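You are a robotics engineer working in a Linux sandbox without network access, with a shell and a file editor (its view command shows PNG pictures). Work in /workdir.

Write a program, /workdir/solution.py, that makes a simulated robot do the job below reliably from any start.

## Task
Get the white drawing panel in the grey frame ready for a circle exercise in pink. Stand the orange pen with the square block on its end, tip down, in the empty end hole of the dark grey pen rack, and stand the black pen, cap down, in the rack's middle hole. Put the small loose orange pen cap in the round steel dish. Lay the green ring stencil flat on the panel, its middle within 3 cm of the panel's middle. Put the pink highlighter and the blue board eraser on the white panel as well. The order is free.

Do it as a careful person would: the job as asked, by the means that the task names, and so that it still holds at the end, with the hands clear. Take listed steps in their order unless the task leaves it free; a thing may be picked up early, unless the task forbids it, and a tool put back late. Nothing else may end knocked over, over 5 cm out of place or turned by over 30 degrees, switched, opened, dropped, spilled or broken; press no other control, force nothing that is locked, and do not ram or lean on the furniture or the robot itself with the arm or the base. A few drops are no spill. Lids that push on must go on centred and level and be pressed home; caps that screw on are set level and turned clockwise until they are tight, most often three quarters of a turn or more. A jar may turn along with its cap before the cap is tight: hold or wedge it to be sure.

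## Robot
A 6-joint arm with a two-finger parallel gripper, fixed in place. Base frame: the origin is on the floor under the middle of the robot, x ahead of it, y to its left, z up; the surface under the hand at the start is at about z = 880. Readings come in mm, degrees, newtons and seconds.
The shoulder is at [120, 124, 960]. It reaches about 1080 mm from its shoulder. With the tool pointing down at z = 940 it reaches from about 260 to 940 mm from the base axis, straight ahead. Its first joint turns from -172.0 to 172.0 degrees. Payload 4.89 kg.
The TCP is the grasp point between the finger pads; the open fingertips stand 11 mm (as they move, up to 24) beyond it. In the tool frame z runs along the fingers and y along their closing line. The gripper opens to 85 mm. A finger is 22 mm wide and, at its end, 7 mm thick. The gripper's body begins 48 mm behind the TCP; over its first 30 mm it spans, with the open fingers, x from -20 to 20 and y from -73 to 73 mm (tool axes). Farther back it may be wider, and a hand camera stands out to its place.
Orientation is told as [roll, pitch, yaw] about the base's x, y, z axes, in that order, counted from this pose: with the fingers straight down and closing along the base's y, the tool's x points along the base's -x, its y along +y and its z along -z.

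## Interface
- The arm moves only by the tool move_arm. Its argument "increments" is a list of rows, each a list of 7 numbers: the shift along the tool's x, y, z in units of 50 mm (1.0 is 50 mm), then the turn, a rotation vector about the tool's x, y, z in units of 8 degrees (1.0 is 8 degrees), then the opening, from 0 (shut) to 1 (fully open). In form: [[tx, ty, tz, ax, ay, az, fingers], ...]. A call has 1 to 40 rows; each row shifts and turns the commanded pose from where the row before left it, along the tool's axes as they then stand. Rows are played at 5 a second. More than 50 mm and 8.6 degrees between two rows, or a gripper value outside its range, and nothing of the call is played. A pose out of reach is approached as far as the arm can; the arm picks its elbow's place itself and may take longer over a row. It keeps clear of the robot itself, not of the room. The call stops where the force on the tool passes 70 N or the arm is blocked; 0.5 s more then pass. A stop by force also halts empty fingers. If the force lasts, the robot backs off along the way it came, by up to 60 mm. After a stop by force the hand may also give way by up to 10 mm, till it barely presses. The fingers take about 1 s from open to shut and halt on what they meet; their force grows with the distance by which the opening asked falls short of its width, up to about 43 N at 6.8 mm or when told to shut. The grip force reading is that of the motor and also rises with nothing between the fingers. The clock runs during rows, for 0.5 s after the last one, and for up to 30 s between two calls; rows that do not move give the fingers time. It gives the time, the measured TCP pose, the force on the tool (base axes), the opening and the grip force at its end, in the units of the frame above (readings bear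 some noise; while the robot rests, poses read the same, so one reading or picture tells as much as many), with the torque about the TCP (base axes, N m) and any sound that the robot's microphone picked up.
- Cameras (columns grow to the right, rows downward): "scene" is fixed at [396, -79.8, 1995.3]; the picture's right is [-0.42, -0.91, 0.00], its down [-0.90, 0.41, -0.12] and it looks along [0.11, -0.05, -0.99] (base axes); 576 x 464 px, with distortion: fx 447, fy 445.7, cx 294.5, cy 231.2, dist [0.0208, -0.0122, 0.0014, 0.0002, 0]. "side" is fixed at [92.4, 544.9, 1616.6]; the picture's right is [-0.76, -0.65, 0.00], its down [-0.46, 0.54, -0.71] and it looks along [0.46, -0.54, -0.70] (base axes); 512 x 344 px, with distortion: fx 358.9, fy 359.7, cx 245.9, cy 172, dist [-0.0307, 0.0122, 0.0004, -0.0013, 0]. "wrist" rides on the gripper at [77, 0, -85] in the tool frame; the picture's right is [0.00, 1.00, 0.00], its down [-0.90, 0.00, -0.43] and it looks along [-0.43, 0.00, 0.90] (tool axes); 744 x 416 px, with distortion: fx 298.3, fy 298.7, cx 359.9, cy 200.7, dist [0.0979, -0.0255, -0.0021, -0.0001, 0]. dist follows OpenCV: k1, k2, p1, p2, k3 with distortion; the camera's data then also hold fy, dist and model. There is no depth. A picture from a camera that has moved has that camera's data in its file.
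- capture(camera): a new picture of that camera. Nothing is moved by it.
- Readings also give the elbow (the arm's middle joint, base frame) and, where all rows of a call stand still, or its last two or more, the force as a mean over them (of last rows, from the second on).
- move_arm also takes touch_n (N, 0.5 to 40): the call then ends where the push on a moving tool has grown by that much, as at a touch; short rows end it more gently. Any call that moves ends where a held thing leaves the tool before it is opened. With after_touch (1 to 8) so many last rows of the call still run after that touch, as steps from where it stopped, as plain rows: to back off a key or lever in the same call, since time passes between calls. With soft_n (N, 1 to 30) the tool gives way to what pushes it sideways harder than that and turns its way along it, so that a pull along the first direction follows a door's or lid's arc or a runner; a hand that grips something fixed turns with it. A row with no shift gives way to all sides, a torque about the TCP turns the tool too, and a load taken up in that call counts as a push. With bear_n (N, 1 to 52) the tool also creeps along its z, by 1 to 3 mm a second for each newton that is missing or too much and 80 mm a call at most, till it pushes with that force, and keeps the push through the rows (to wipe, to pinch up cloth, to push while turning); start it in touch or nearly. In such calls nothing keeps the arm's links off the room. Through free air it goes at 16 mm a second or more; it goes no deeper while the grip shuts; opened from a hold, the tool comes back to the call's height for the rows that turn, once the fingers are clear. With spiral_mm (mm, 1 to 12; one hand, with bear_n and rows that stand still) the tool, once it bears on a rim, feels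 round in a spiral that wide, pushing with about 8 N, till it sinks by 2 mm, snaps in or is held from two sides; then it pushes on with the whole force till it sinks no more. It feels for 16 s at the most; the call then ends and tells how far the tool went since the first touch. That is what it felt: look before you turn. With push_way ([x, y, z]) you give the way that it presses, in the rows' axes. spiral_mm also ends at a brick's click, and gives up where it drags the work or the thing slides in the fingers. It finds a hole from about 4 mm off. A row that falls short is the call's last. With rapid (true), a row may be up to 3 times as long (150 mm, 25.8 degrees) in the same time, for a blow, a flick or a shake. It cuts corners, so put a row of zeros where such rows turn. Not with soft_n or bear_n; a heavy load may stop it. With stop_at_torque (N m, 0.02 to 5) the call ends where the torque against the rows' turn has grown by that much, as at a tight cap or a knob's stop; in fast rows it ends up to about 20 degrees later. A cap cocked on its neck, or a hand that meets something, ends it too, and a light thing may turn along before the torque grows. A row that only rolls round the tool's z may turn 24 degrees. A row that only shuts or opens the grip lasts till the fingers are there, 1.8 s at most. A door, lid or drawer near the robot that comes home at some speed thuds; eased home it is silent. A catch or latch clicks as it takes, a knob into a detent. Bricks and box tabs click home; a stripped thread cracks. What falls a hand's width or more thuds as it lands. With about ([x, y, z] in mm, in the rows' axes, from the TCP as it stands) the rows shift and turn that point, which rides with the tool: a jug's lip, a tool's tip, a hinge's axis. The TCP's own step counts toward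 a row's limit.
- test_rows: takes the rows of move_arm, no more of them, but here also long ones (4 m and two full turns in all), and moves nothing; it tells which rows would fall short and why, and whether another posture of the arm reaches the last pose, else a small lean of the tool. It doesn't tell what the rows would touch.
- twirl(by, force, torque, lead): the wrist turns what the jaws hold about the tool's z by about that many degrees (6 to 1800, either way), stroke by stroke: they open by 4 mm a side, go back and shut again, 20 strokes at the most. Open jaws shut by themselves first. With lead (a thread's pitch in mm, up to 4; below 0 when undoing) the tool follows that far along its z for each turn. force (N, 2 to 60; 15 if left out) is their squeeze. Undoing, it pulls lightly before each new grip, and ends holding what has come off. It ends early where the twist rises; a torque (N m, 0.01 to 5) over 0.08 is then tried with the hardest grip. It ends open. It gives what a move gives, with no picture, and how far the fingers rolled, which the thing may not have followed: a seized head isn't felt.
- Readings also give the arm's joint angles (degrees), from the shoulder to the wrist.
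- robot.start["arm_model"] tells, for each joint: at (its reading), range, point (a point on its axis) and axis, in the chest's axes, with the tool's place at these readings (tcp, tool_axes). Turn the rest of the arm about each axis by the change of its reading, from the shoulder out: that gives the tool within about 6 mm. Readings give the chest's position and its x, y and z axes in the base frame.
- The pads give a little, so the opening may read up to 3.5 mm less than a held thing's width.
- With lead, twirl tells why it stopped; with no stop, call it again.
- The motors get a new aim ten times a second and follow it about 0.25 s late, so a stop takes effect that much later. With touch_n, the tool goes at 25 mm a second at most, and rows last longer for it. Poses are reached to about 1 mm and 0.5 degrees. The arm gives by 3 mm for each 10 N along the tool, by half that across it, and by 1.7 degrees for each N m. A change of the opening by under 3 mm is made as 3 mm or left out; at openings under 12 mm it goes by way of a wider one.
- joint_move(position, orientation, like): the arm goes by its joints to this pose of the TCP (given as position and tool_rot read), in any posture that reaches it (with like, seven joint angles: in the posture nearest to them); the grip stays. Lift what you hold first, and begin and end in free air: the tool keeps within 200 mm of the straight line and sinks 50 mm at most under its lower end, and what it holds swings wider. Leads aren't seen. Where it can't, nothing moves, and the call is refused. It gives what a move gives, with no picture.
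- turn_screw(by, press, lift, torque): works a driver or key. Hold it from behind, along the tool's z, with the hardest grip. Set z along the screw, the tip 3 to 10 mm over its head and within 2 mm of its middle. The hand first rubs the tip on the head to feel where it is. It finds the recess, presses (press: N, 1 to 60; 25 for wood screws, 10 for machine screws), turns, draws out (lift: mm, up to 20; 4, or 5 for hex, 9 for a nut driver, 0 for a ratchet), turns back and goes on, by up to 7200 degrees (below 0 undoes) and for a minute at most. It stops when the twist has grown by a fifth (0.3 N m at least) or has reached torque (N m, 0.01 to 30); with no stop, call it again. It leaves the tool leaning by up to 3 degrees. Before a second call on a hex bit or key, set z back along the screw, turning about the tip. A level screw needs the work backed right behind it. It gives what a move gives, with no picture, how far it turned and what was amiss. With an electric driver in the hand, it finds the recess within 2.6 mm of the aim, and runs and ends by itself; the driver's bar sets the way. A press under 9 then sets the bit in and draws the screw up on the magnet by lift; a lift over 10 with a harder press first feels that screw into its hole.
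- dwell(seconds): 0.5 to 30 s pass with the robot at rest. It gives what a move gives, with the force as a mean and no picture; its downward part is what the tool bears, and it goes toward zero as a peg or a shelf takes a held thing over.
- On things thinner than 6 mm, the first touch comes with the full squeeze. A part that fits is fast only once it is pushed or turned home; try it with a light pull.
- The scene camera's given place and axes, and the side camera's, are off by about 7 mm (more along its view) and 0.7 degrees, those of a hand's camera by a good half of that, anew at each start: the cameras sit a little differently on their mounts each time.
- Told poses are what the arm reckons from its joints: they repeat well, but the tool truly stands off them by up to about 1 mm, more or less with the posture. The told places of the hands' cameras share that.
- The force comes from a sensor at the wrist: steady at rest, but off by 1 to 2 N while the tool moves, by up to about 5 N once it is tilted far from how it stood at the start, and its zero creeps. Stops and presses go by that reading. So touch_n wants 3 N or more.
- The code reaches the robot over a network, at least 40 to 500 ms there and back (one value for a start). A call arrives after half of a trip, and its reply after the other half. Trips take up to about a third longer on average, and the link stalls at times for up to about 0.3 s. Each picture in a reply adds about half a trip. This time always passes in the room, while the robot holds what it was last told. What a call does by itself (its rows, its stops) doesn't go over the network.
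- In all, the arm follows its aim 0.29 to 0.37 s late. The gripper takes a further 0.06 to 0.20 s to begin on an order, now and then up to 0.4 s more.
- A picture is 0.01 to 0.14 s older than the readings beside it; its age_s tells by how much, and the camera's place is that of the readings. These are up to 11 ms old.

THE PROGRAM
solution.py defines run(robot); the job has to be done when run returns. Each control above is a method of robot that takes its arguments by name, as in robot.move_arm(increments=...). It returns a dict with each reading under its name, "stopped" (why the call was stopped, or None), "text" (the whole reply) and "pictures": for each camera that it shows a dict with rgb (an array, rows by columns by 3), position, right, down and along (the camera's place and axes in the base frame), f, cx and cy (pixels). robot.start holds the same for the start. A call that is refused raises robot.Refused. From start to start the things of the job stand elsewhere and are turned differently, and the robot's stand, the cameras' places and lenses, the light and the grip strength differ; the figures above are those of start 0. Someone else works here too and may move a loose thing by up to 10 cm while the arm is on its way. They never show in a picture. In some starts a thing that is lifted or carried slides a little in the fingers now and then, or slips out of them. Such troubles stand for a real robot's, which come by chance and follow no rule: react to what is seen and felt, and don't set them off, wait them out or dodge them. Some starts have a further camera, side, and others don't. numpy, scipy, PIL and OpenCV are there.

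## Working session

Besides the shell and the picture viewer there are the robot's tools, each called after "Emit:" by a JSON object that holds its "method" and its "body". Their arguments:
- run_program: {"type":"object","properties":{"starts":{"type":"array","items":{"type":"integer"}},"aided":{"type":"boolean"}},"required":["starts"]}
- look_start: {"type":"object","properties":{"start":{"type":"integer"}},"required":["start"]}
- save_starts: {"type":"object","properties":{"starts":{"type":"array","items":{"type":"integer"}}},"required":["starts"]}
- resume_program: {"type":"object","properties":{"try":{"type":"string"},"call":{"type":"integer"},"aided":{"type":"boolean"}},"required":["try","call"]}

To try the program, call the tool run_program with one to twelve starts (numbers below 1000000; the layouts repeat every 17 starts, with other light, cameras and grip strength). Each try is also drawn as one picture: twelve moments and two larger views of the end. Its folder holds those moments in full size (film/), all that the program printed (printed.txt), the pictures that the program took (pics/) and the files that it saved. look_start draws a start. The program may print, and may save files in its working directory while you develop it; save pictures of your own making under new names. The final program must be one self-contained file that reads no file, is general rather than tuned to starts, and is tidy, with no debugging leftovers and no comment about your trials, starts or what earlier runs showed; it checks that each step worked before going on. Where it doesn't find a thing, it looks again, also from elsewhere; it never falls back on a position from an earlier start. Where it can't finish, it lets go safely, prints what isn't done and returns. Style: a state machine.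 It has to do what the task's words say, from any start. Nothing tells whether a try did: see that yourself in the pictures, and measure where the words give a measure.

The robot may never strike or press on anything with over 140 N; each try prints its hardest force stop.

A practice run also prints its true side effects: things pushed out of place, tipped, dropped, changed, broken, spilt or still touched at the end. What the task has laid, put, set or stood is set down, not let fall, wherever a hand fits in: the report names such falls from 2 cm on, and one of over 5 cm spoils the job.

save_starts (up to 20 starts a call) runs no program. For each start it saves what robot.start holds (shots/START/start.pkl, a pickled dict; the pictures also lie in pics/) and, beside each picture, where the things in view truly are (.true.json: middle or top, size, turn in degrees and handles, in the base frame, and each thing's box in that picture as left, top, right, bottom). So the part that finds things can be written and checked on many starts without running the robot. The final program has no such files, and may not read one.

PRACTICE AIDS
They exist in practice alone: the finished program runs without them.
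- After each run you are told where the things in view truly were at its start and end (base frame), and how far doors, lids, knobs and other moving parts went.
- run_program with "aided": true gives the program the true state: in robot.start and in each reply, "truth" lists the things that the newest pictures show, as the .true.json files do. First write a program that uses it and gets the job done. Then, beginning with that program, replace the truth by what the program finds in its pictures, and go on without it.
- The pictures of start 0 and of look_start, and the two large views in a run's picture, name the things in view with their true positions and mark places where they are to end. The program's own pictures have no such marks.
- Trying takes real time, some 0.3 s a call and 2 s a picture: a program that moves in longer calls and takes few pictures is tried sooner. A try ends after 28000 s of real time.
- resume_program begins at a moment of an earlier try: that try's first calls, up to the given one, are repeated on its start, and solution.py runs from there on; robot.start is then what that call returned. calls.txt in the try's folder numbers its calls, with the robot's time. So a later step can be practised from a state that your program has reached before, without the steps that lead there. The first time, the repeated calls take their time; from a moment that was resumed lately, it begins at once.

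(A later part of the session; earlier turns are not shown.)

Emit:
{"method": "run_program", "body": {"starts": [3408,3410,3411,3412,3413,3414,3415,3416]}}

```text
start 3408: the program ran to its end; ended at 421 s after 158 calls; force stops 0; side effects: none; picture: runs/032_start3408/film.png
truly, at the start (base frame, mm): pen middle [809.0, 167.0, 894.0], turned 107.0 degrees; pen rack first hole top [540.0, -166.0, 886.0], turned -90.0 degrees; worn pen middle [432.0, -22.0, 886.0], turned -90.0 degrees; pen cap middle [540.0, 69.0, 893.0], turned -90.0 degrees; steel parts dish middle [553.0, 389.0, 901.0], turned -90.0 degrees; circle stencil middle [518.0, -616.0, 881.0], turned -172.0 degrees; white drawing panel top [798.0, 74.0, 885.0], turned -90.0 degrees; highlighter middle [710.0, -127.0, 888.0], turned 24.0 degrees; board eraser middle [961.0, -337.0, 894.0], turned -22.0 degrees; pen middle [540.0, -208.0, 961.0], turned -86.0 degrees; pen cap middle [369.0, -23.0, 885.0], turned -90.0 degrees; pen middle [540.0, -292.0, 961.0], turned -88.0 degrees; pen rack middle [540.0, -250.0, 914.0], turned -90.0 degrees; pen middle [540.0, -334.0, 961.0], turned -93.0 degrees
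truly, at the end (base frame, mm): pen middle [537.0, -167.0, 954.0], turned 90.0 degrees; pen rack first hole top [540.0, -166.0, 886.0], turned -90.0 degrees; worn pen middle [540.0, -250.0, 961.0], turned -70.0 degrees; pen cap middle [551.0, 388.0, 907.0], turned -91.0 degrees; steel parts dish middle [553.0, 389.0, 901.0], turned -90.0 degrees; circle stencil middle [803.0, 73.0, 886.0], turned -112.0 degrees; white drawing panel top [798.0, 74.0, 885.0], turned -90.0 degrees; highlighter middle [796.0, -16.0, 893.0], turned 0.0 degrees; board eraser middle [805.0, 154.0, 899.0], turned -1.0 degrees; pen middle [540.0, -208.0, 961.0], turned -86.0 degrees; pen middle [540.0, -292.0, 961.0], turned -88.0 degrees; pen rack middle [540.0, -250.0, 914.0], turned -90.0 degrees; pen middle [540.0, -334.0, 961.0], turned -93.0 degrees; white drawing panel middle [798.0, 68.0, 884.0], turned -90.0 degrees; drawing frame middle [800.0, 75.0, 883.0], turned -90.0 degrees; wavy front clamp lever middle [690.0, 265.0, 894.0], turned to -0.0 degrees (shut 0.0, open 90.0)
truly, parts that move: wavy front clamp lever turns from 0 (shut) to 90 (open) degrees: -0 at the start, -0 to -0 on the way, -0 at the end; wavy rear clamp lever turns from 0 (shut) to 90 (open) degrees: -0 at the start, -0 to -0 on the way, -0 at the end; spiral front clamp lever turns from 0 (shut) to 90 (open) degrees: -0 at the start, -0 to -0 on the way, -0 at the end; spiral rear clamp lever turns from 0 (shut) to 90 (open) degrees: -0 at the start, -0 to -0 on the way, -0 at the end; wand switch slides from 0 (shut) to 8 (open) mm: 0 at the start, 0 to 0 on the way, 0 at the end
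done: put the orange pen cap in the dish
done: stand the black pen in the rack's middle hole
done: stand the orange pen in the rack's end hole
done: put the eraser on the panel
done: put the highlighter on the panel
done: lay the ring stencil in the middle of the panel

start 3410: the program ran to its end; ended at 543 s after 219 calls; force stops 0; side effects: none; picture: runs/032_start3410/film.png
truly, at the start (base frame, mm): pen middle [759.0, 167.0, 894.0], turned 107.0 degrees; pen rack first hole top [490.0, -166.0, 886.0], turned -90.0 degrees; worn pen middle [382.0, -22.0, 886.0], turned -90.0 degrees; pen rack third hole top [490.0, -250.0, 886.0], turned -90.0 degrees; pen cap middle [490.0, 69.0, 893.0], turned -90.0 degrees; steel parts dish middle [473.0, 246.0, 901.0], turned 116.0 degrees; circle stencil middle [493.0, -599.0, 881.0], turned 63.0 degrees; white drawing panel top [748.0, 74.0, 885.0], turned -90.0 degrees; highlighter middle [774.0, -132.0, 888.0], turned 21.0 degrees; board eraser middle [820.0, -298.0, 894.0], turned 67.0 degrees; pen middle [490.0, -334.0, 961.0], turned -93.0 degrees; pen middle [490.0, -292.0, 961.0], turned -88.0 degrees; pen middle [490.0, -208.0, 961.0], turned -86.0 degrees; pen rack middle [490.0, -250.0, 914.0], turned -90.0 degrees; light knob middle [305.0, -320.0, 785.0], turned to 90.0 degrees (shut 0.0, open 90.0); main switch middle [306.0, -220.0, 785.0], turned to 90.0 degrees (shut 0.0, open 90.0)
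truly, at the end (base frame, mm): pen middle [487.0, -168.0, 954.0], turned 91.0 degrees; pen rack first hole top [490.0, -166.0, 886.0], turned -90.0 degrees; worn pen middle [490.0, -250.0, 961.0], turned -71.0 degrees; pen cap middle [469.0, 242.0, 907.0], turned -132.0 degrees; steel parts dish middle [473.0, 246.0, 901.0], turned 116.0 degrees; circle stencil middle [745.0, 74.0, 886.0], turned 92.0 degrees; white drawing panel top [748.0, 74.0, 885.0], turned -90.0 degrees; highlighter middle [745.0, -16.0, 893.0], turned 0.0 degrees; board eraser middle [753.0, 164.0, 899.0], turned 0.0 degrees; pen middle [490.0, -208.0, 961.0], turned -86.0 degrees; pen middle [490.0, -292.0, 961.0], turned -88.0 degrees; pen rack middle [490.0, -250.0, 914.0], turned -90.0 degrees; white drawing panel middle [748.0, 67.0, 884.0], turned -90.0 degrees; drawing frame middle [750.0, 75.0, 883.0], turned -90.0 degrees; pen cap middle [491.0, -250.0, 899.0], turned -71.0 degrees; pen middle [490.0, -334.0, 961.0], turned -93.0 degrees
truly, parts that move: light knob turns from 0 (shut) to 90 (open) degrees: 90 at the start, 90 to 90 on the way, 90 at the end; main switch turns from 0 (shut) to 90 (open) degrees: 90 at the start, 90 to 90 on the way, 90 at the end; wavy front clamp lever turns from 0 (shut) to 90 (open) degrees: -0 at the start, -0 to -0 on the way, -0 at the end; wavy rear clamp lever turns from 0 (shut) to 90 (open) degrees: -0 at the start, -0 to -0 on the way, -0 at the end; spiral front clamp lever turns from 0 (shut) to 90 (open) degrees: -0 at the start, -0 to -0 on the way, -0 at the end; pen drawer slides from 0 (shut) to 400 (open) mm: 0 at the start, 0 to 0 on the way, 0 at the end; spiral rear clamp lever turns from 0 (shut) to 90 (open) degrees: -0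 at the start, -0 to -0 on the way, -0 at the end; wand switch slides from 0 (shut) to 8 (open) mm: 0 at the start, 0 to 0 on the way, 0 at the end
ring, grasp: it is not in the fingers
ring, recover: stopped in row 2: the held thing left the tool; the commanded pose is now the measured one
ring, recover: stopped in row 2: the held thing left the tool; the commanded pose is now the measured one
ring, carry: stopped in row 5: the held thing left the tool; the commanded pose is now the measured one
ring, carry: stopped in row 5: the held thing left the tool; the commanded pose is now the measured one
ring, carry: stopped in row 7: the held thing left the tool; the commanded pose is now the measured one
done: put the orange pen cap in the dish
done: stand the black pen in the rack's middle hole
done: stand the orange pen in the rack's end hole
done: put the eraser on the panel
done: put the highlighter on the panel
done: lay the ring stencil in the middle of the panel

start 3411: the program ran to its end; ended at 477 s after 173 calls; force stops 0; side effects: none; picture: runs/032_start3411/film.png
truly, at the start (base frame, mm): pen middle [809.0, 217.0, 894.0], turned 107.0 degrees; pen rack first hole top [540.0, -116.0, 886.0], turned -90.0 degrees; worn pen middle [432.0, 28.0, 886.0], turned -90.0 degrees; pen cap middle [540.0, 119.0, 893.0], turned -90.0 degrees; steel parts dish middle [500.0, 366.0, 901.0], turned -57.0 degrees; circle stencil middle [477.0, -601.0, 881.0], turned -70.0 degrees; white drawing panel top [798.0, 124.0, 885.0], turned -90.0 degrees; highlighter middle [700.0, -247.0, 888.0], turned -149.0 degrees; board eraser middle [917.0, -334.0, 894.0], turned 107.0 degrees; pen middle [540.0, -158.0, 961.0], turned -86.0 degrees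; pen cap middle [369.0, 27.0, 885.0], turned -90.0 degrees; pen middle [540.0, -242.0, 961.0], turned -88.0 degrees; pen rack middle [540.0, -200.0, 914.0], turned -90.0 degrees; white drawing panel middle [798.0, 118.0, 884.0], turned -90.0 degrees; drawing frame middle [800.0, 125.0, 883.0], turned -90.0 degrees; pen middle [540.0, -284.0, 961.0], turned -93.0 degrees
truly, at the end (base frame, mm): pen middle [537.0, -115.0, 954.0], turned 90.0 degrees; pen rack first hole top [540.0, -116.0, 886.0], turned -90.0 degrees; worn pen middle [540.0, -200.0, 961.0], turned -71.0 degrees; pen cap middle [499.0, 364.0, 907.0], turned -115.0 degrees; steel parts dish middle [500.0, 366.0, 901.0], turned -57.0 degrees; circle stencil middle [799.0, 123.0, 886.0], turned -9.0 degrees; white drawing panel top [798.0, 124.0, 885.0], turned -90.0 degrees; highlighter middle [802.0, 33.0, 893.0], turned 180.0 degrees; board eraser middle [802.0, 204.0, 899.0], turned 180.0 degrees; pen middle [540.0, -158.0, 961.0], turned -86.0 degrees; pen middle [540.0, -242.0, 961.0], turned -88.0 degrees; pen rack middle [540.0, -200.0, 914.0], turned -90.0 degrees; pen cap middle [541.0, -201.0, 899.0], turned -71.0 degrees; pen middle [540.0, -284.0, 961.0], turned -93.0 degrees; white drawing panel middle [798.0, 118.0, 884.0], turned -90.0 degrees; drawing frame middle [800.0, 125.0, 883.0], turned -90.0 degrees
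truly, parts that move: wavy front clamp lever turns from 0 (shut) to 90 (open) degrees: -0 at the start, -0 to -0 on the way, -0 at the end; main switch turns from 0 (shut) to 90 (open) degrees: 90 at the start, 90 to 90 on the way, 90 at the end; wavy rear clamp lever turns from 0 (shut) to 90 (open) degrees: -0 at the start, -0 to -0 on the way, -0 at the end; spiral front clamp lever turns from 0 (shut) to 90 (open) degrees: -0 at the start, -0 to -0 on the way, -0 at the end; light knob turns from 0 (shut) to 90 (open) degrees: 90 at the start, 90 to 90 on the way, 90 at the end; pen drawer slides from 0 (shut) to 400 (open) mm: 0 at the start, 0 to 0 on the way, 0 at the end; spiral rear clamp lever turns from 0 (shut) to 90 (open) degrees: -0 at the start, -0 to -0 on the way, -0 at the end; wand switch slides from 0 (shut) to 8 (open) mm: 0 at the start, 0 to 0 on the way, 0 at the end
black pen, carry: stopped in row 7: the held thing left the tool; the commanded pose is now the measured one
done: put the orange pen cap in the dish
done: stand the black pen in the rack's middle hole
done: stand the orange pen in the rack's end hole
done: put the eraser on the panel
done: put the highlighter on the panel
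done: lay the ring stencil in the middle of the panel

start 3412: the program ran to its end; ended at 561 s after 214 calls; force stops 0; side effects: none; picture: runs/032_start3412/film.png
truly, at the start (base frame, mm): pen middle [809.0, 117.0, 894.0], turned 107.0 degrees; pen rack first hole top [540.0, -216.0, 886.0], turned -90.0 degrees; worn pen middle [432.0, -72.0, 886.0], turned -90.0 degrees; pen rack third hole top [540.0, -300.0, 886.0], turned -90.0 degrees; pen cap middle [540.0, 19.0, 893.0], turned -90.0 degrees; steel parts dish middle [412.0, 252.0, 901.0], turned -122.0 degrees; circle stencil middle [443.0, -485.0, 881.0], turned 44.0 degrees; white drawing panel top [798.0, 24.0, 885.0], turned -90.0 degrees; highlighter middle [703.0, -372.0, 888.0], turned 14.0 degrees; board eraser middle [883.0, -311.0, 894.0], turned 65.0 degrees; pen middle [540.0, -384.0, 961.0], turned -93.0 degrees; pen middle [540.0, -342.0, 961.0], turned -88.0 degrees; pen middle [540.0, -258.0, 961.0], turned -86.0 degrees; pen rack middle [540.0, -300.0, 914.0], turned -90.0 degrees; ruler middle [672.0, -628.0, 882.0], turned -88.0 degrees; emergency stop middle [340.0, -670.0, 785.0], slid to 0.0 (shut 0.0, open 8.0)
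truly, at the end (base frame, mm): pen middle [538.0, -214.0, 954.0], turned 90.0 degrees; pen rack first hole top [540.0, -216.0, 886.0], turned -90.0 degrees; worn pen middle [539.0, -300.0, 961.0], turned -70.0 degrees; pen cap middle [410.0, 250.0, 907.0], turned -60.0 degrees; steel parts dish middle [412.0, 252.0, 901.0], turned -122.0 degrees; circle stencil middle [803.0, 24.0, 886.0], turned 77.0 degrees; white drawing panel top [798.0, 25.0, 885.0], turned -90.0 degrees; highlighter middle [794.0, -65.0, 893.0], turned 0.0 degrees; board eraser middle [802.0, 105.0, 899.0], turned 180.0 degrees; pen middle [540.0, -258.0, 961.0], turned -86.0 degrees; wavy front clamp lever middle [691.0, 215.0, 894.0], turned to -0.0 degrees (shut 0.0, open 90.0); white drawing panel middle [798.0, 18.0, 884.0], turned -90.0 degrees; wavy contour stand middle [719.0, 246.0, 1019.0], turned -135.0 degrees; drawing frame middle [800.0, 25.0, 883.0], turned -90.0 degrees; pen middle [540.0, -342.0, 961.0], turned -88.0 degrees; pen rack middle [540.0, -300.0, 914.0], turned -90.0 degrees
truly, parts that move: emergency stop slides from 0 (shut) to 8 (open) mm: 0 at the start, 0 to 0 on the way, 0 at the end; wavy front clamp lever turns from 0 (shut) to 90 (open) degrees: -0 at the start, -0 to -0 on the way, -0 at the end; wavy rear clamp lever turns from 0 (shut) to 90 (open) degrees: -0 at the start, -0 to -0 on the way, -0 at the end; spiral front clamp lever turns from 0 (shut) to 90 (open) degrees: -0 at the start, -0 to -0 on the way, -0 at the end; pen drawer slides from 0 (shut) to 400 (open) mm: 0 at the start, 0 to 0 on the way, 0 at the end; main switch turns from 0 (shut) to 90 (open) degrees: 90 at the start, 90 to 90 on the way, 90 at the end; spiral rear clamp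 lever turns from 0 (shut) to 90 (open) degrees: -0 at the start, -0 to -0 on the way, -0 at the end; wand switch slides from 0 (shut) to 8 (open) mm: 0 at the start, 0 to 0 on the way, 0 at the end
eraser, grasp: it is not in the fingers
ring, carry: stopped in row 5: the held thing left the tool; the commanded pose is now the measured one
ring, carry: stopped in row 7: the held thing left the tool; the commanded pose is now the measured one
ring, carry: stopped in row 7: the held thing left the tool; the commanded pose is now the measured one
done: put the orange pen cap in the dish
done: stand the black pen in the rack's middle hole
done: stand the orange pen in the rack's end hole
done: put the eraser on the panel
done: put the highlighter on the panel
done: lay the ring stencil in the middle of the panel

start 3413: the program ran to its end; ended at 450 s after 160 calls; force stops 0; side effects: none; picture: runs/032_start3413/film.png
truly, at the start (base frame, mm): pen middle [690.0, -454.0, 894.0], turned 62.0 degrees; pen rack first hole top [265.0, -499.0, 886.0], turned -135.0 degrees; worn pen middle [290.0, -321.0, 886.0], turned -135.0 degrees; pen rack third hole top [205.0, -559.0, 886.0], turned -135.0 degrees; pen cap middle [431.0, -333.0, 893.0], turned -135.0 degrees; steel parts dish middle [513.0, -139.0, 901.0], turned 106.0 degrees; circle stencil middle [125.0, -717.0, 881.0], turned -67.0 degrees; white drawing panel top [617.0, -512.0, 885.0], turned -135.0 degrees; highlighter middle [441.0, -703.0, 888.0], turned 128.0 degrees; board eraser middle [375.0, -790.0, 894.0], turned -11.0 degrees; pen middle [146.0, -618.0, 961.0], turned -138.0 degrees; pen middle [175.0, -588.0, 961.0], turned -133.0 degrees; pen middle [235.0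, -529.0, 961.0], turned -131.0 degrees; pen rack middle [205.0, -559.0, 914.0], turned -135.0 degrees; light knob middle [25.0, -477.0, 785.0], turned to 90.0 degrees (shut 0.0, open 90.0); pen cap middle [245.0, -277.0, 885.0], turned -135.0 degrees
truly, at the end (base frame, mm): pen middle [262.0, -497.0, 954.0], turned 30.0 degrees; pen rack first hole top [265.0, -499.0, 886.0], turned -135.0 degrees; worn pen middle [204.0, -558.0, 961.0], turned 65.0 degrees; pen rack third hole top [205.0, -559.0, 886.0], turned -135.0 degrees; pen cap middle [508.0, -139.0, 907.0], turned -105.0 degrees; steel parts dish middle [513.0, -139.0, 901.0], turned 106.0 degrees; circle stencil middle [618.0, -515.0, 886.0], turned -37.0 degrees; white drawing panel top [617.0, -512.0, 885.0], turned -135.0 degrees; highlighter middle [556.0, -580.0, 893.0], turned 135.0 degrees; board eraser middle [673.0, -456.0, 899.0], turned -45.0 degrees; wavy contour stand middle [718.0, -299.0, 1019.0], turned -180.0 degrees; wavy front clamp lever middle [676.0, -300.0, 894.0], turned to -0.0 degrees (shut 0.0, open 90.0)
truly, parts that move: light knob turns from 0 (shut) to 90 (open) degrees: 90 at the start, 90 to 90 on the way, 90 at the end; main switch turns from 0 (shut) to 90 (open) degrees: 90 at the start, 90 to 90 on the way, 90 at the end; wavy front clamp lever turns from 0 (shut) to 90 (open) degrees: -0 at the start, -0 to -0 on the way, -0 at the end; wavy rear clamp lever turns from 0 (shut) to 90 (open) degrees: -0 at the start, -0 to -0 on the way, -0 at the end; pen drawer slides from 0 (shut) to 400 (open) mm: 0 at the start, 0 to 0 on the way, 0 at the end; spiral front clamp lever turns from 0 (shut) to 90 (open) degrees: -0 at the start, -0 to -0 on the way, -0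 at the end; spiral rear clamp lever turns from 0 (shut) to 90 (open) degrees: -0 at the start, -0 to -0 on the way, -0 at the end
done: put the orange pen cap in the dish
done: stand the black pen in the rack's middle hole
done: stand the orange pen in the rack's end hole
done: put the eraser on the panel
done: put the highlighter on the panel
done: lay the ring stencil in the middle of the panel

start 3414: the program ran to its end; ended at 460 s after 171 calls; force stops 0; side effects: none; picture: runs/032_start3414/film.png
truly, at the start (base frame, mm): pen middle [761.0, -454.0, 894.0], turned 62.0 degrees; pen rack first hole top [335.0, -499.0, 886.0], turned -135.0 degrees; worn pen middle [360.0, -321.0, 886.0], turned -135.0 degrees; pen rack third hole top [276.0, -559.0, 886.0], turned -135.0 degrees; pen cap middle [502.0, -333.0, 893.0], turned -135.0 degrees; steel parts dish middle [505.0, -158.0, 901.0], turned 161.0 degrees; circle stencil middle [-13.0, -641.0, 881.0], turned 95.0 degrees; white drawing panel top [687.0, -512.0, 885.0], turned -135.0 degrees; highlighter middle [375.0, -633.0, 888.0], turned -141.0 degrees; board eraser middle [502.0, -793.0, 894.0], turned -138.0 degrees; pen middle [305.0, -529.0, 961.0], turned -131.0 degrees; pen middle [246.0, -588.0, 961.0], turned -133.0 degrees; pen middle [216.0, -618.0, 961.0], turned -138.0 degrees; pen rack middle [276.0, -559.0, 914.0], turned -135.0 degrees; pen cap middle [316.0, -277.0, 885.0], turned -135.0 degrees; main switch middle [167.0, -407.0, 785.0], turned to 90.0 degrees (shut 0.0, open 90.0)
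truly, at the end (base frame, mm): pen middle [334.0, -502.0, 954.0], turned 44.0 degrees; pen rack first hole top [335.0, -499.0, 886.0], turned -135.0 degrees; worn pen middle [276.0, -558.0, 961.0], turned -109.0 degrees; pen cap middle [502.0, -158.0, 907.0], turned -120.0 degrees; steel parts dish middle [505.0, -158.0, 901.0], turned 161.0 degrees; circle stencil middle [689.0, -516.0, 886.0], turned 163.0 degrees; white drawing panel top [687.0, -513.0, 885.0], turned -135.0 degrees; highlighter middle [622.0, -573.0, 893.0], turned -45.0 degrees; board eraser middle [755.0, -448.0, 899.0], turned -44.0 degrees
truly, parts that move: main switch turns from 0 (shut) to 90 (open) degrees: 90 at the start, 90 to 90 on the way, 90 at the end; wavy front clamp lever turns from 0 (shut) to 90 (open) degrees: -0 at the start, -0 to -0 on the way, -0 at the end; wavy rear clamp lever turns from 0 (shut) to 90 (open) degrees: -0 at the start, -0 to -0 on the way, -0 at the end; pen drawer slides from 0 (shut) to 400 (open) mm: 0 at the start, 0 to 0 on the way, 0 at the end; spiral front clamp lever turns from 0 (shut) to 90 (open) degrees: -0 at the start, -0 to -0 on the way, -0 at the end; spiral rear clamp lever turns from 0 (shut) to 90 (open) degrees: -0 at the start, -0 to -0 on the way, -0 at the end; emergency stop slides from 0 (shut) to 8 (open) mm: 0 at the start, 0 to 0 on the way, 0 at the end
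done: put the orange pen cap in the dish
done: stand the black pen in the rack's middle hole
done: stand the orange pen in the rack's end hole
done: put the eraser on the panel
done: put the highlighter on the panel
done: lay the ring stencil in the middle of the panel

start 3415: the program ran to its end; ended at 471 s after 186 calls; force stops 0; side effects: none; picture: runs/032_start3415/film.png
truly, at the start (base frame, mm): pen middle [759.0, 117.0, 894.0], turned 107.0 degrees; pen rack first hole top [490.0, -216.0, 886.0], turned -90.0 degrees; worn pen middle [382.0, -72.0, 886.0], turned -90.0 degrees; pen rack third hole top [490.0, -300.0, 886.0], turned -90.0 degrees; pen cap middle [490.0, 19.0, 893.0], turned -90.0 degrees; steel parts dish middle [370.0, 292.0, 901.0], turned -61.0 degrees; circle stencil middle [340.0, -621.0, 881.0], turned 52.0 degrees; white drawing panel top [748.0, 24.0, 885.0], turned -90.0 degrees; highlighter middle [745.0, -384.0, 888.0], turned 93.0 degrees; board eraser middle [646.0, -435.0, 894.0], turned -54.0 degrees; wavy contour stand middle [669.0, 246.0, 1019.0], turned -135.0 degrees; wavy front clamp lever middle [640.0, 215.0, 894.0], turned to -0.0 degrees (shut 0.0, open 90.0); wavy rear clamp lever middle [690.0, 265.0, 894.0], turned to -0.0 degrees (shut 0.0, open 90.0); spiral contour stand middle [769.0, 296.0, 1029.0], turned -135.0 degrees; pen cap middle [319.0, -73.0, 885.0], turned -90.0 degrees; spiral front clamp lever middle [740.0, 265.0, 894.0], turned to -0.0 degrees (shut 0.0, open 90.0)
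truly, at the end (base frame, mm): pen middle [493.0, -215.0, 954.0], turned 91.0 degrees; pen rack first hole top [490.0, -216.0, 886.0], turned -90.0 degrees; worn pen middle [489.0, -300.0, 961.0], turned -73.0 degrees; pen cap middle [371.0, 293.0, 907.0], turned -46.0 degrees; steel parts dish middle [370.0, 292.0, 901.0], turned -61.0 degrees; circle stencil middle [749.0, 24.0, 886.0], turned 108.0 degrees; white drawing panel top [748.0, 25.0, 885.0], turned -90.0 degrees; highlighter middle [755.0, -67.0, 893.0], turned 180.0 degrees; board eraser middle [752.0, 104.0, 899.0], turned -1.0 degrees; pen middle [490.0, -258.0, 961.0], turned -86.0 degrees; white drawing panel middle [748.0, 18.0, 884.0], turned -90.0 degrees; drawing frame middle [750.0, 25.0, 883.0], turned -90.0 degrees; wavy front clamp lever middle [640.0, 215.0, 894.0], turned to -0.0 degrees (shut 0.0, open 90.0); wavy contour stand middle [669.0, 246.0, 1019.0], turned -135.0 degrees; pen middle [490.0, -342.0, 961.0], turned -88.0 degrees; pen rack middle [490.0, -300.0, 914.0], turned -90.0 degrees
truly, parts that move: wavy front clamp lever turns from 0 (shut) to 90 (open) degrees: -0 at the start, -0 to -0 on the way, -0 at the end; wavy rear clamp lever turns from 0 (shut) to 90 (open) degrees: -0 at the start, -0 to -0 on the way, -0 at the end; spiral front clamp lever turns from 0 (shut) to 90 (open) degrees: -0 at the start, -0 to -0 on the way, -0 at the end; main switch turns from 0 (shut) to 90 (open) degrees: 90 at the start, 90 to 90 on the way, 90 at the end; pen drawer slides from 0 (shut) to 400 (open) mm: 0 at the start, 0 to 0 on the way, 0 at the end; spiral rear clamp lever turns from 0 (shut) to 90 (open) degrees: -0 at the start, -0 to -0 on the way, -0 at the end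; reset button slides from 0 (shut) to 4 (open) mm: -0 at the start, -0 to -0 on the way, -0 at the end; light knob turns from 0 (shut) to 90 (open) degrees: 90 at the start, 90 to 90 on the way, 90 at the end
black pen, carry: stopped in row 8: the held thing left the tool; the commanded pose is now the measured one
ring, carry: stopped in row 32: the held thing left the tool; the commanded pose is now the measured one
done: put the orange pen cap in the dish
done: stand the black pen in the rack's middle hole
done: stand the orange pen in the rack's end hole
done: put the eraser on the panel
done: put the highlighter on the panel
done: lay the ring stencil in the middle of the panel

start 3416: the program ran to its end; ended at 420 s after 158 calls; force stops 0; side effects: none; picture: runs/032_start3416/film.png
truly, at the start (base frame, mm): pen middle [759.0, 167.0, 894.0], turned 107.0 degrees; pen rack first hole top [490.0, -166.0, 886.0], turned -90.0 degrees; worn pen middle [382.0, -22.0, 886.0], turned -90.0 degrees; pen cap middle [490.0, 69.0, 893.0], turned -90.0 degrees; steel parts dish middle [371.0, 341.0, 901.0], turned 166.0 degrees; circle stencil middle [394.0, -523.0, 881.0], turned -57.0 degrees; white drawing panel top [748.0, 74.0, 885.0], turned -90.0 degrees; highlighter middle [763.0, -132.0, 888.0], turned -180.0 degrees; board eraser middle [857.0, -372.0, 894.0], turned 100.0 degrees; wavy contour stand middle [669.0, 296.0, 1019.0], turned -135.0 degrees; wavy front clamp lever middle [641.0, 265.0, 894.0], turned to -0.0 degrees (shut 0.0, open 90.0); wavy rear clamp lever middle [691.0, 315.0, 894.0], turned to -0.0 degrees (shut 0.0, open 90.0); spiral contour stand middle [769.0, 346.0, 1029.0], turned -135.0 degrees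; spiral front clamp lever middle [741.0, 315.0, 894.0], turned to -0.0 degrees (shut 0.0, open 90.0); drawing frame middle [750.0, 75.0, 883.0], turned -90.0 degrees; white drawing panel middle [748.0, 67.0, 884.0], turned -90.0 degrees
truly, at the end (base frame, mm): pen middle [493.0, -165.0, 954.0], turned 91.0 degrees; pen rack first hole top [490.0, -166.0, 886.0], turned -90.0 degrees; worn pen middle [490.0, -250.0, 961.0], turned -74.0 degrees; pen cap middle [368.0, 338.0, 907.0], turned -76.0 degrees; steel parts dish middle [371.0, 341.0, 901.0], turned 166.0 degrees; circle stencil middle [750.0, 73.0, 886.0], turned 6.0 degrees; white drawing panel top [748.0, 74.0, 885.0], turned -90.0 degrees; highlighter middle [754.0, -17.0, 893.0], turned 180.0 degrees; board eraser middle [751.0, 164.0, 899.0], turned 180.0 degrees; pen middle [490.0, -208.0, 961.0], turned -86.0 degrees; pen middle [490.0, -292.0, 961.0], turned -88.0 degrees; pen rack middle [490.0, -250.0, 914.0], turned -90.0 degrees; white drawing panel middle [748.0, 67.0, 884.0], turned -90.0 degrees; drawing frame middle [750.0, 75.0, 883.0], turned -90.0 degrees; pen middle [490.0, -334.0, 961.0], turned -93.0 degrees; wavy front clamp lever middle [641.0, 265.0, 894.0], turned to -0.0 degrees (shut 0.0, open 90.0)
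truly, parts that move: wavy front clamp lever turns from 0 (shut) to 90 (open) degrees: -0 at the start, -0 to -0 on the way, -0 at the end; wavy rear clamp lever turns from 0 (shut) to 90 (open) degrees: -0 at the start, -0 to -0 on the way, -0 at the end; spiral front clamp lever turns from 0 (shut) to 90 (open) degrees: -0 at the start, -0 to -0 on the way, -0 at the end; spiral rear clamp lever turns from 0 (shut) to 90 (open) degrees: -0 at the start, -0 to -0 on the way, -0 at the end; main switch turns from 0 (shut) to 90 (open) degrees: 90 at the start, 90 to 90 on the way, 90 at the end; wand switch slides from 0 (shut) to 8 (open) mm: 0 at the start, 0 to 0 on the way, 0 at the end; emergency stop slides from 0 (shut) to 8 (open) mm: 0 at the start, 0 to 0 on the way, 0 at the end
done: put the orange pen cap in the dish
done: stand the black pen in the rack's middle hole
done: stand the orange pen in the rack's end hole
done: put the eraser on the panel
done: put the highlighter on the panel
done: lay the ring stencil in the middle of the panel
```

View /workdir/runs/032_start3410/film.png

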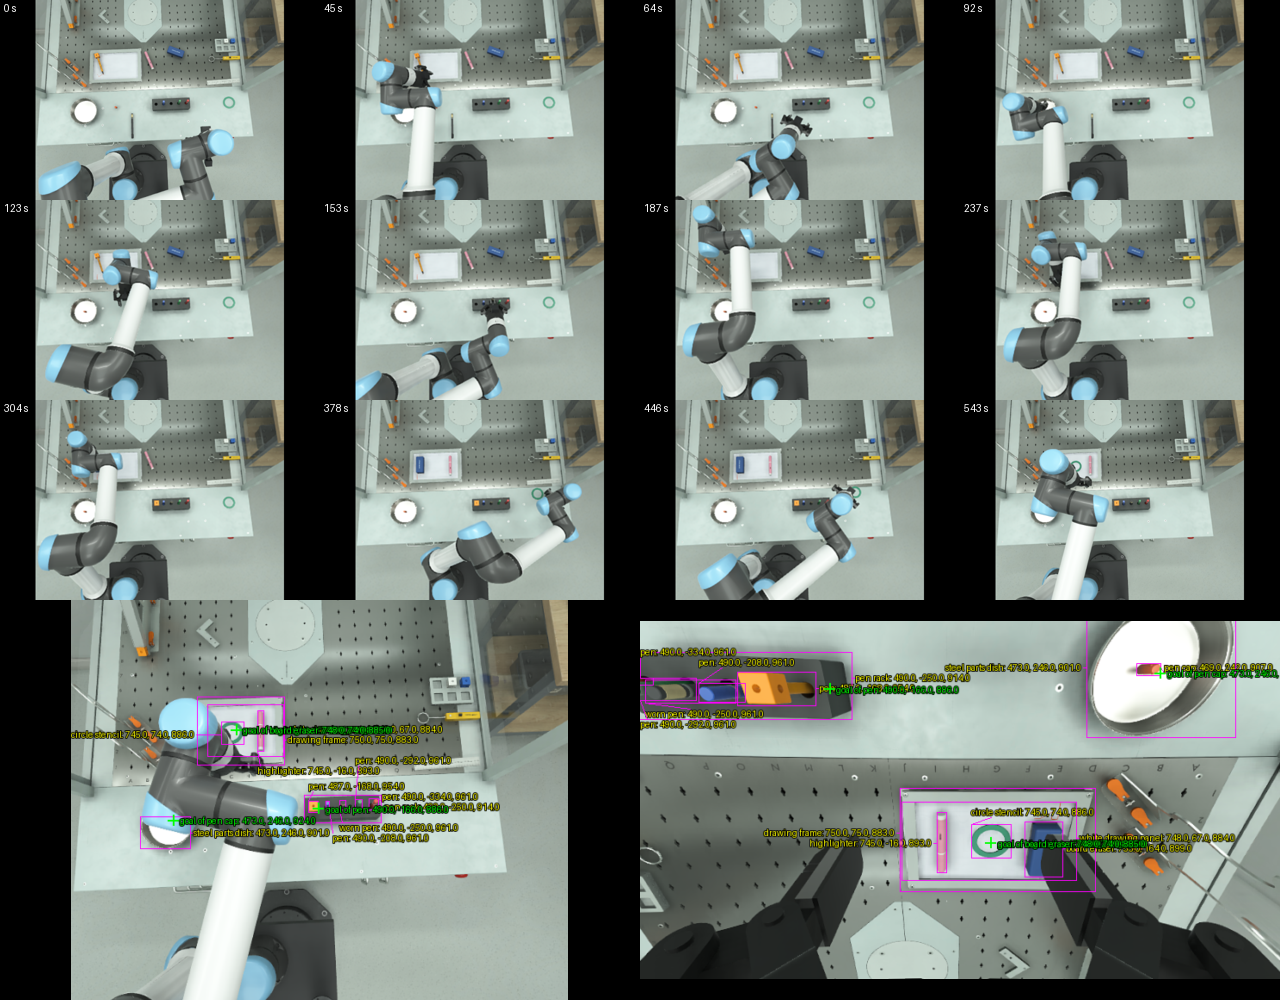

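View /workdir/runs/032_start3415/film.png

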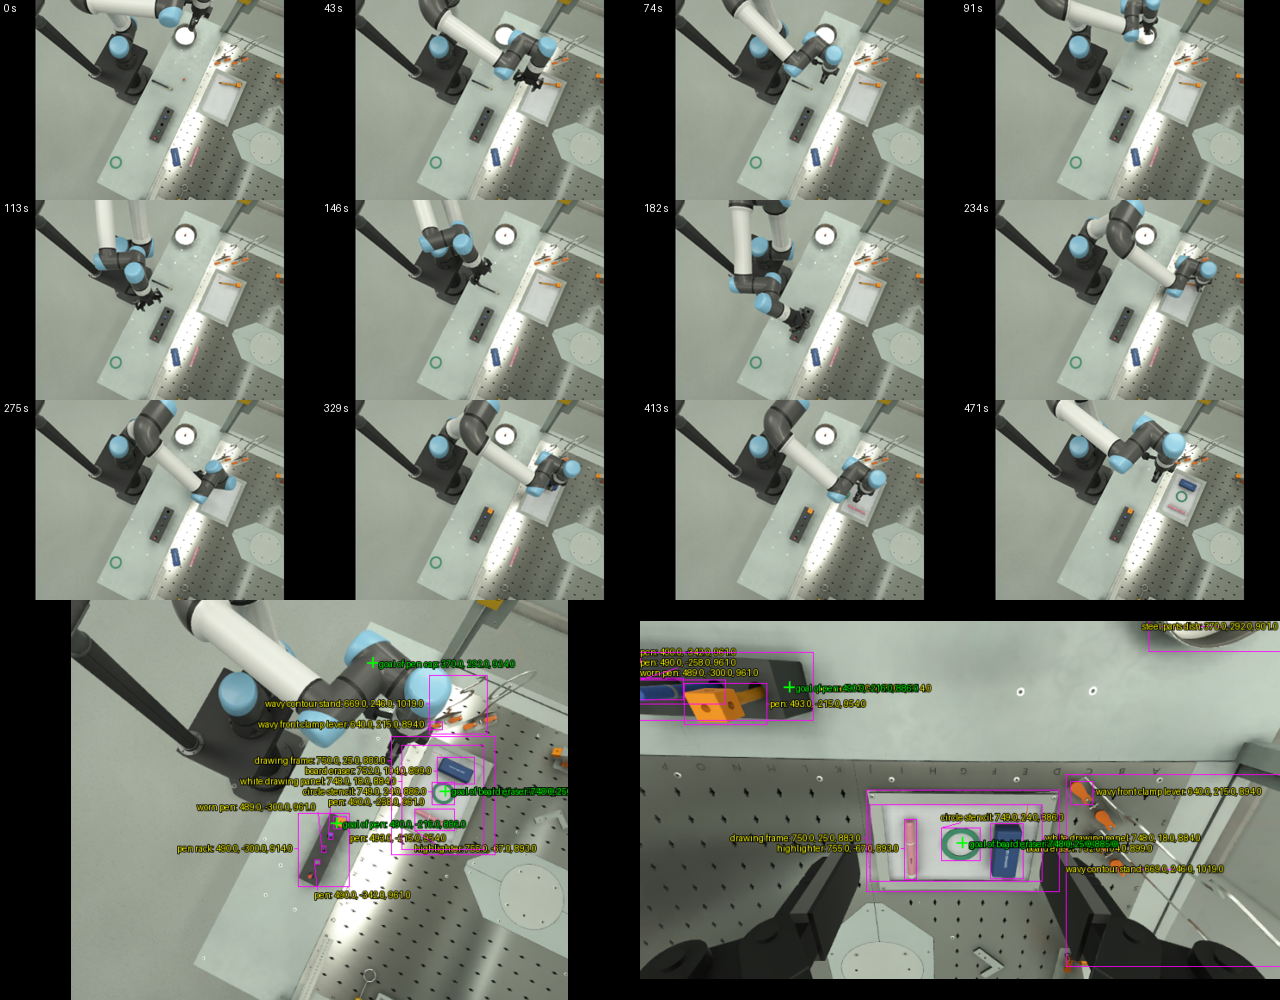

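```bash
cd /workdir && for d in runs/031_* runs/032_*; do echo "== $d"; grep -v '^done' $d/printed.txt | cut -c1-90; grep -c '^done' $d/printed.txt; done; echo; grep -nE 'open\(|pickle|imwrite|imread|truth|np\.load|np\.save|debug|TODO' solution.py; grep -n '^import\|^from' solution.py; grep -niE '#.*(trial|start [0-9]|earlier run|practice)' solution.py
```

```text
== runs/031_start3400
ring, carry: stopped in row 8: the held thing left the tool; the commanded pose is now the
6
== runs/031_start3401
6
== runs/031_start3402
eraser, grasp: it is not in the fingers
6
== runs/031_start3403
6
== runs/031_start3404
eraser, grasp: it is not in the fingers
ring, carry: stopped in row 19: the held thing left the tool; the commanded pose is now th
6
== runs/031_start3405
6
== runs/031_start3406
6
== runs/031_start3407
6
== runs/031_start3409
6
== runs/032_start3408
6
== runs/032_start3410
ring, grasp: it is not in the fingers
ring, recover: stopped in row 2: the held thing left the tool; the commanded pose is now t
ring, recover: stopped in row 2: the held thing left the tool; the commanded pose is now t
ring, carry: stopped in row 5: the held thing left the tool; the commanded pose is now the
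ring, carry: stopped in row 5: the held thing left the tool; the commanded pose is now the
ring, carry: stopped in row 7: the held thing left the tool; the commanded pose is now the
6
== runs/032_start3411
black pen, carry: stopped in row 7: the held thing left the tool; the commanded pose is no
6
== runs/032_start3412
eraser, grasp: it is not in the fingers
ring, carry: stopped in row 5: the held thing left the tool; the commanded pose is now the
ring, carry: stopped in row 7: the held thing left the tool; the commanded pose is now the
ring, carry: stopped in row 7: the held thing left the tool; the commanded pose is now the
6
== runs/032_start3413
6
== runs/032_start3414
6
== runs/032_start3415
black pen, carry: stopped in row 8: the held thing left the tool; the commanded pose is no
ring, carry: stopped in row 32: the held thing left the tool; the commanded pose is now th
6
== runs/032_start3416
6

11:import heapq
12:import itertools
13:from collections import Counter
14:from dataclasses import dataclass, replace
15:from enum import Enum, auto
16:from functools import cached_property
18:import cv2
19:import numpy as np
20:from scipy.ndimage import map_coordinates
21:from scipy.optimize import least_squares, minimize
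22:from scipy.spatial.transform import Rotation
```

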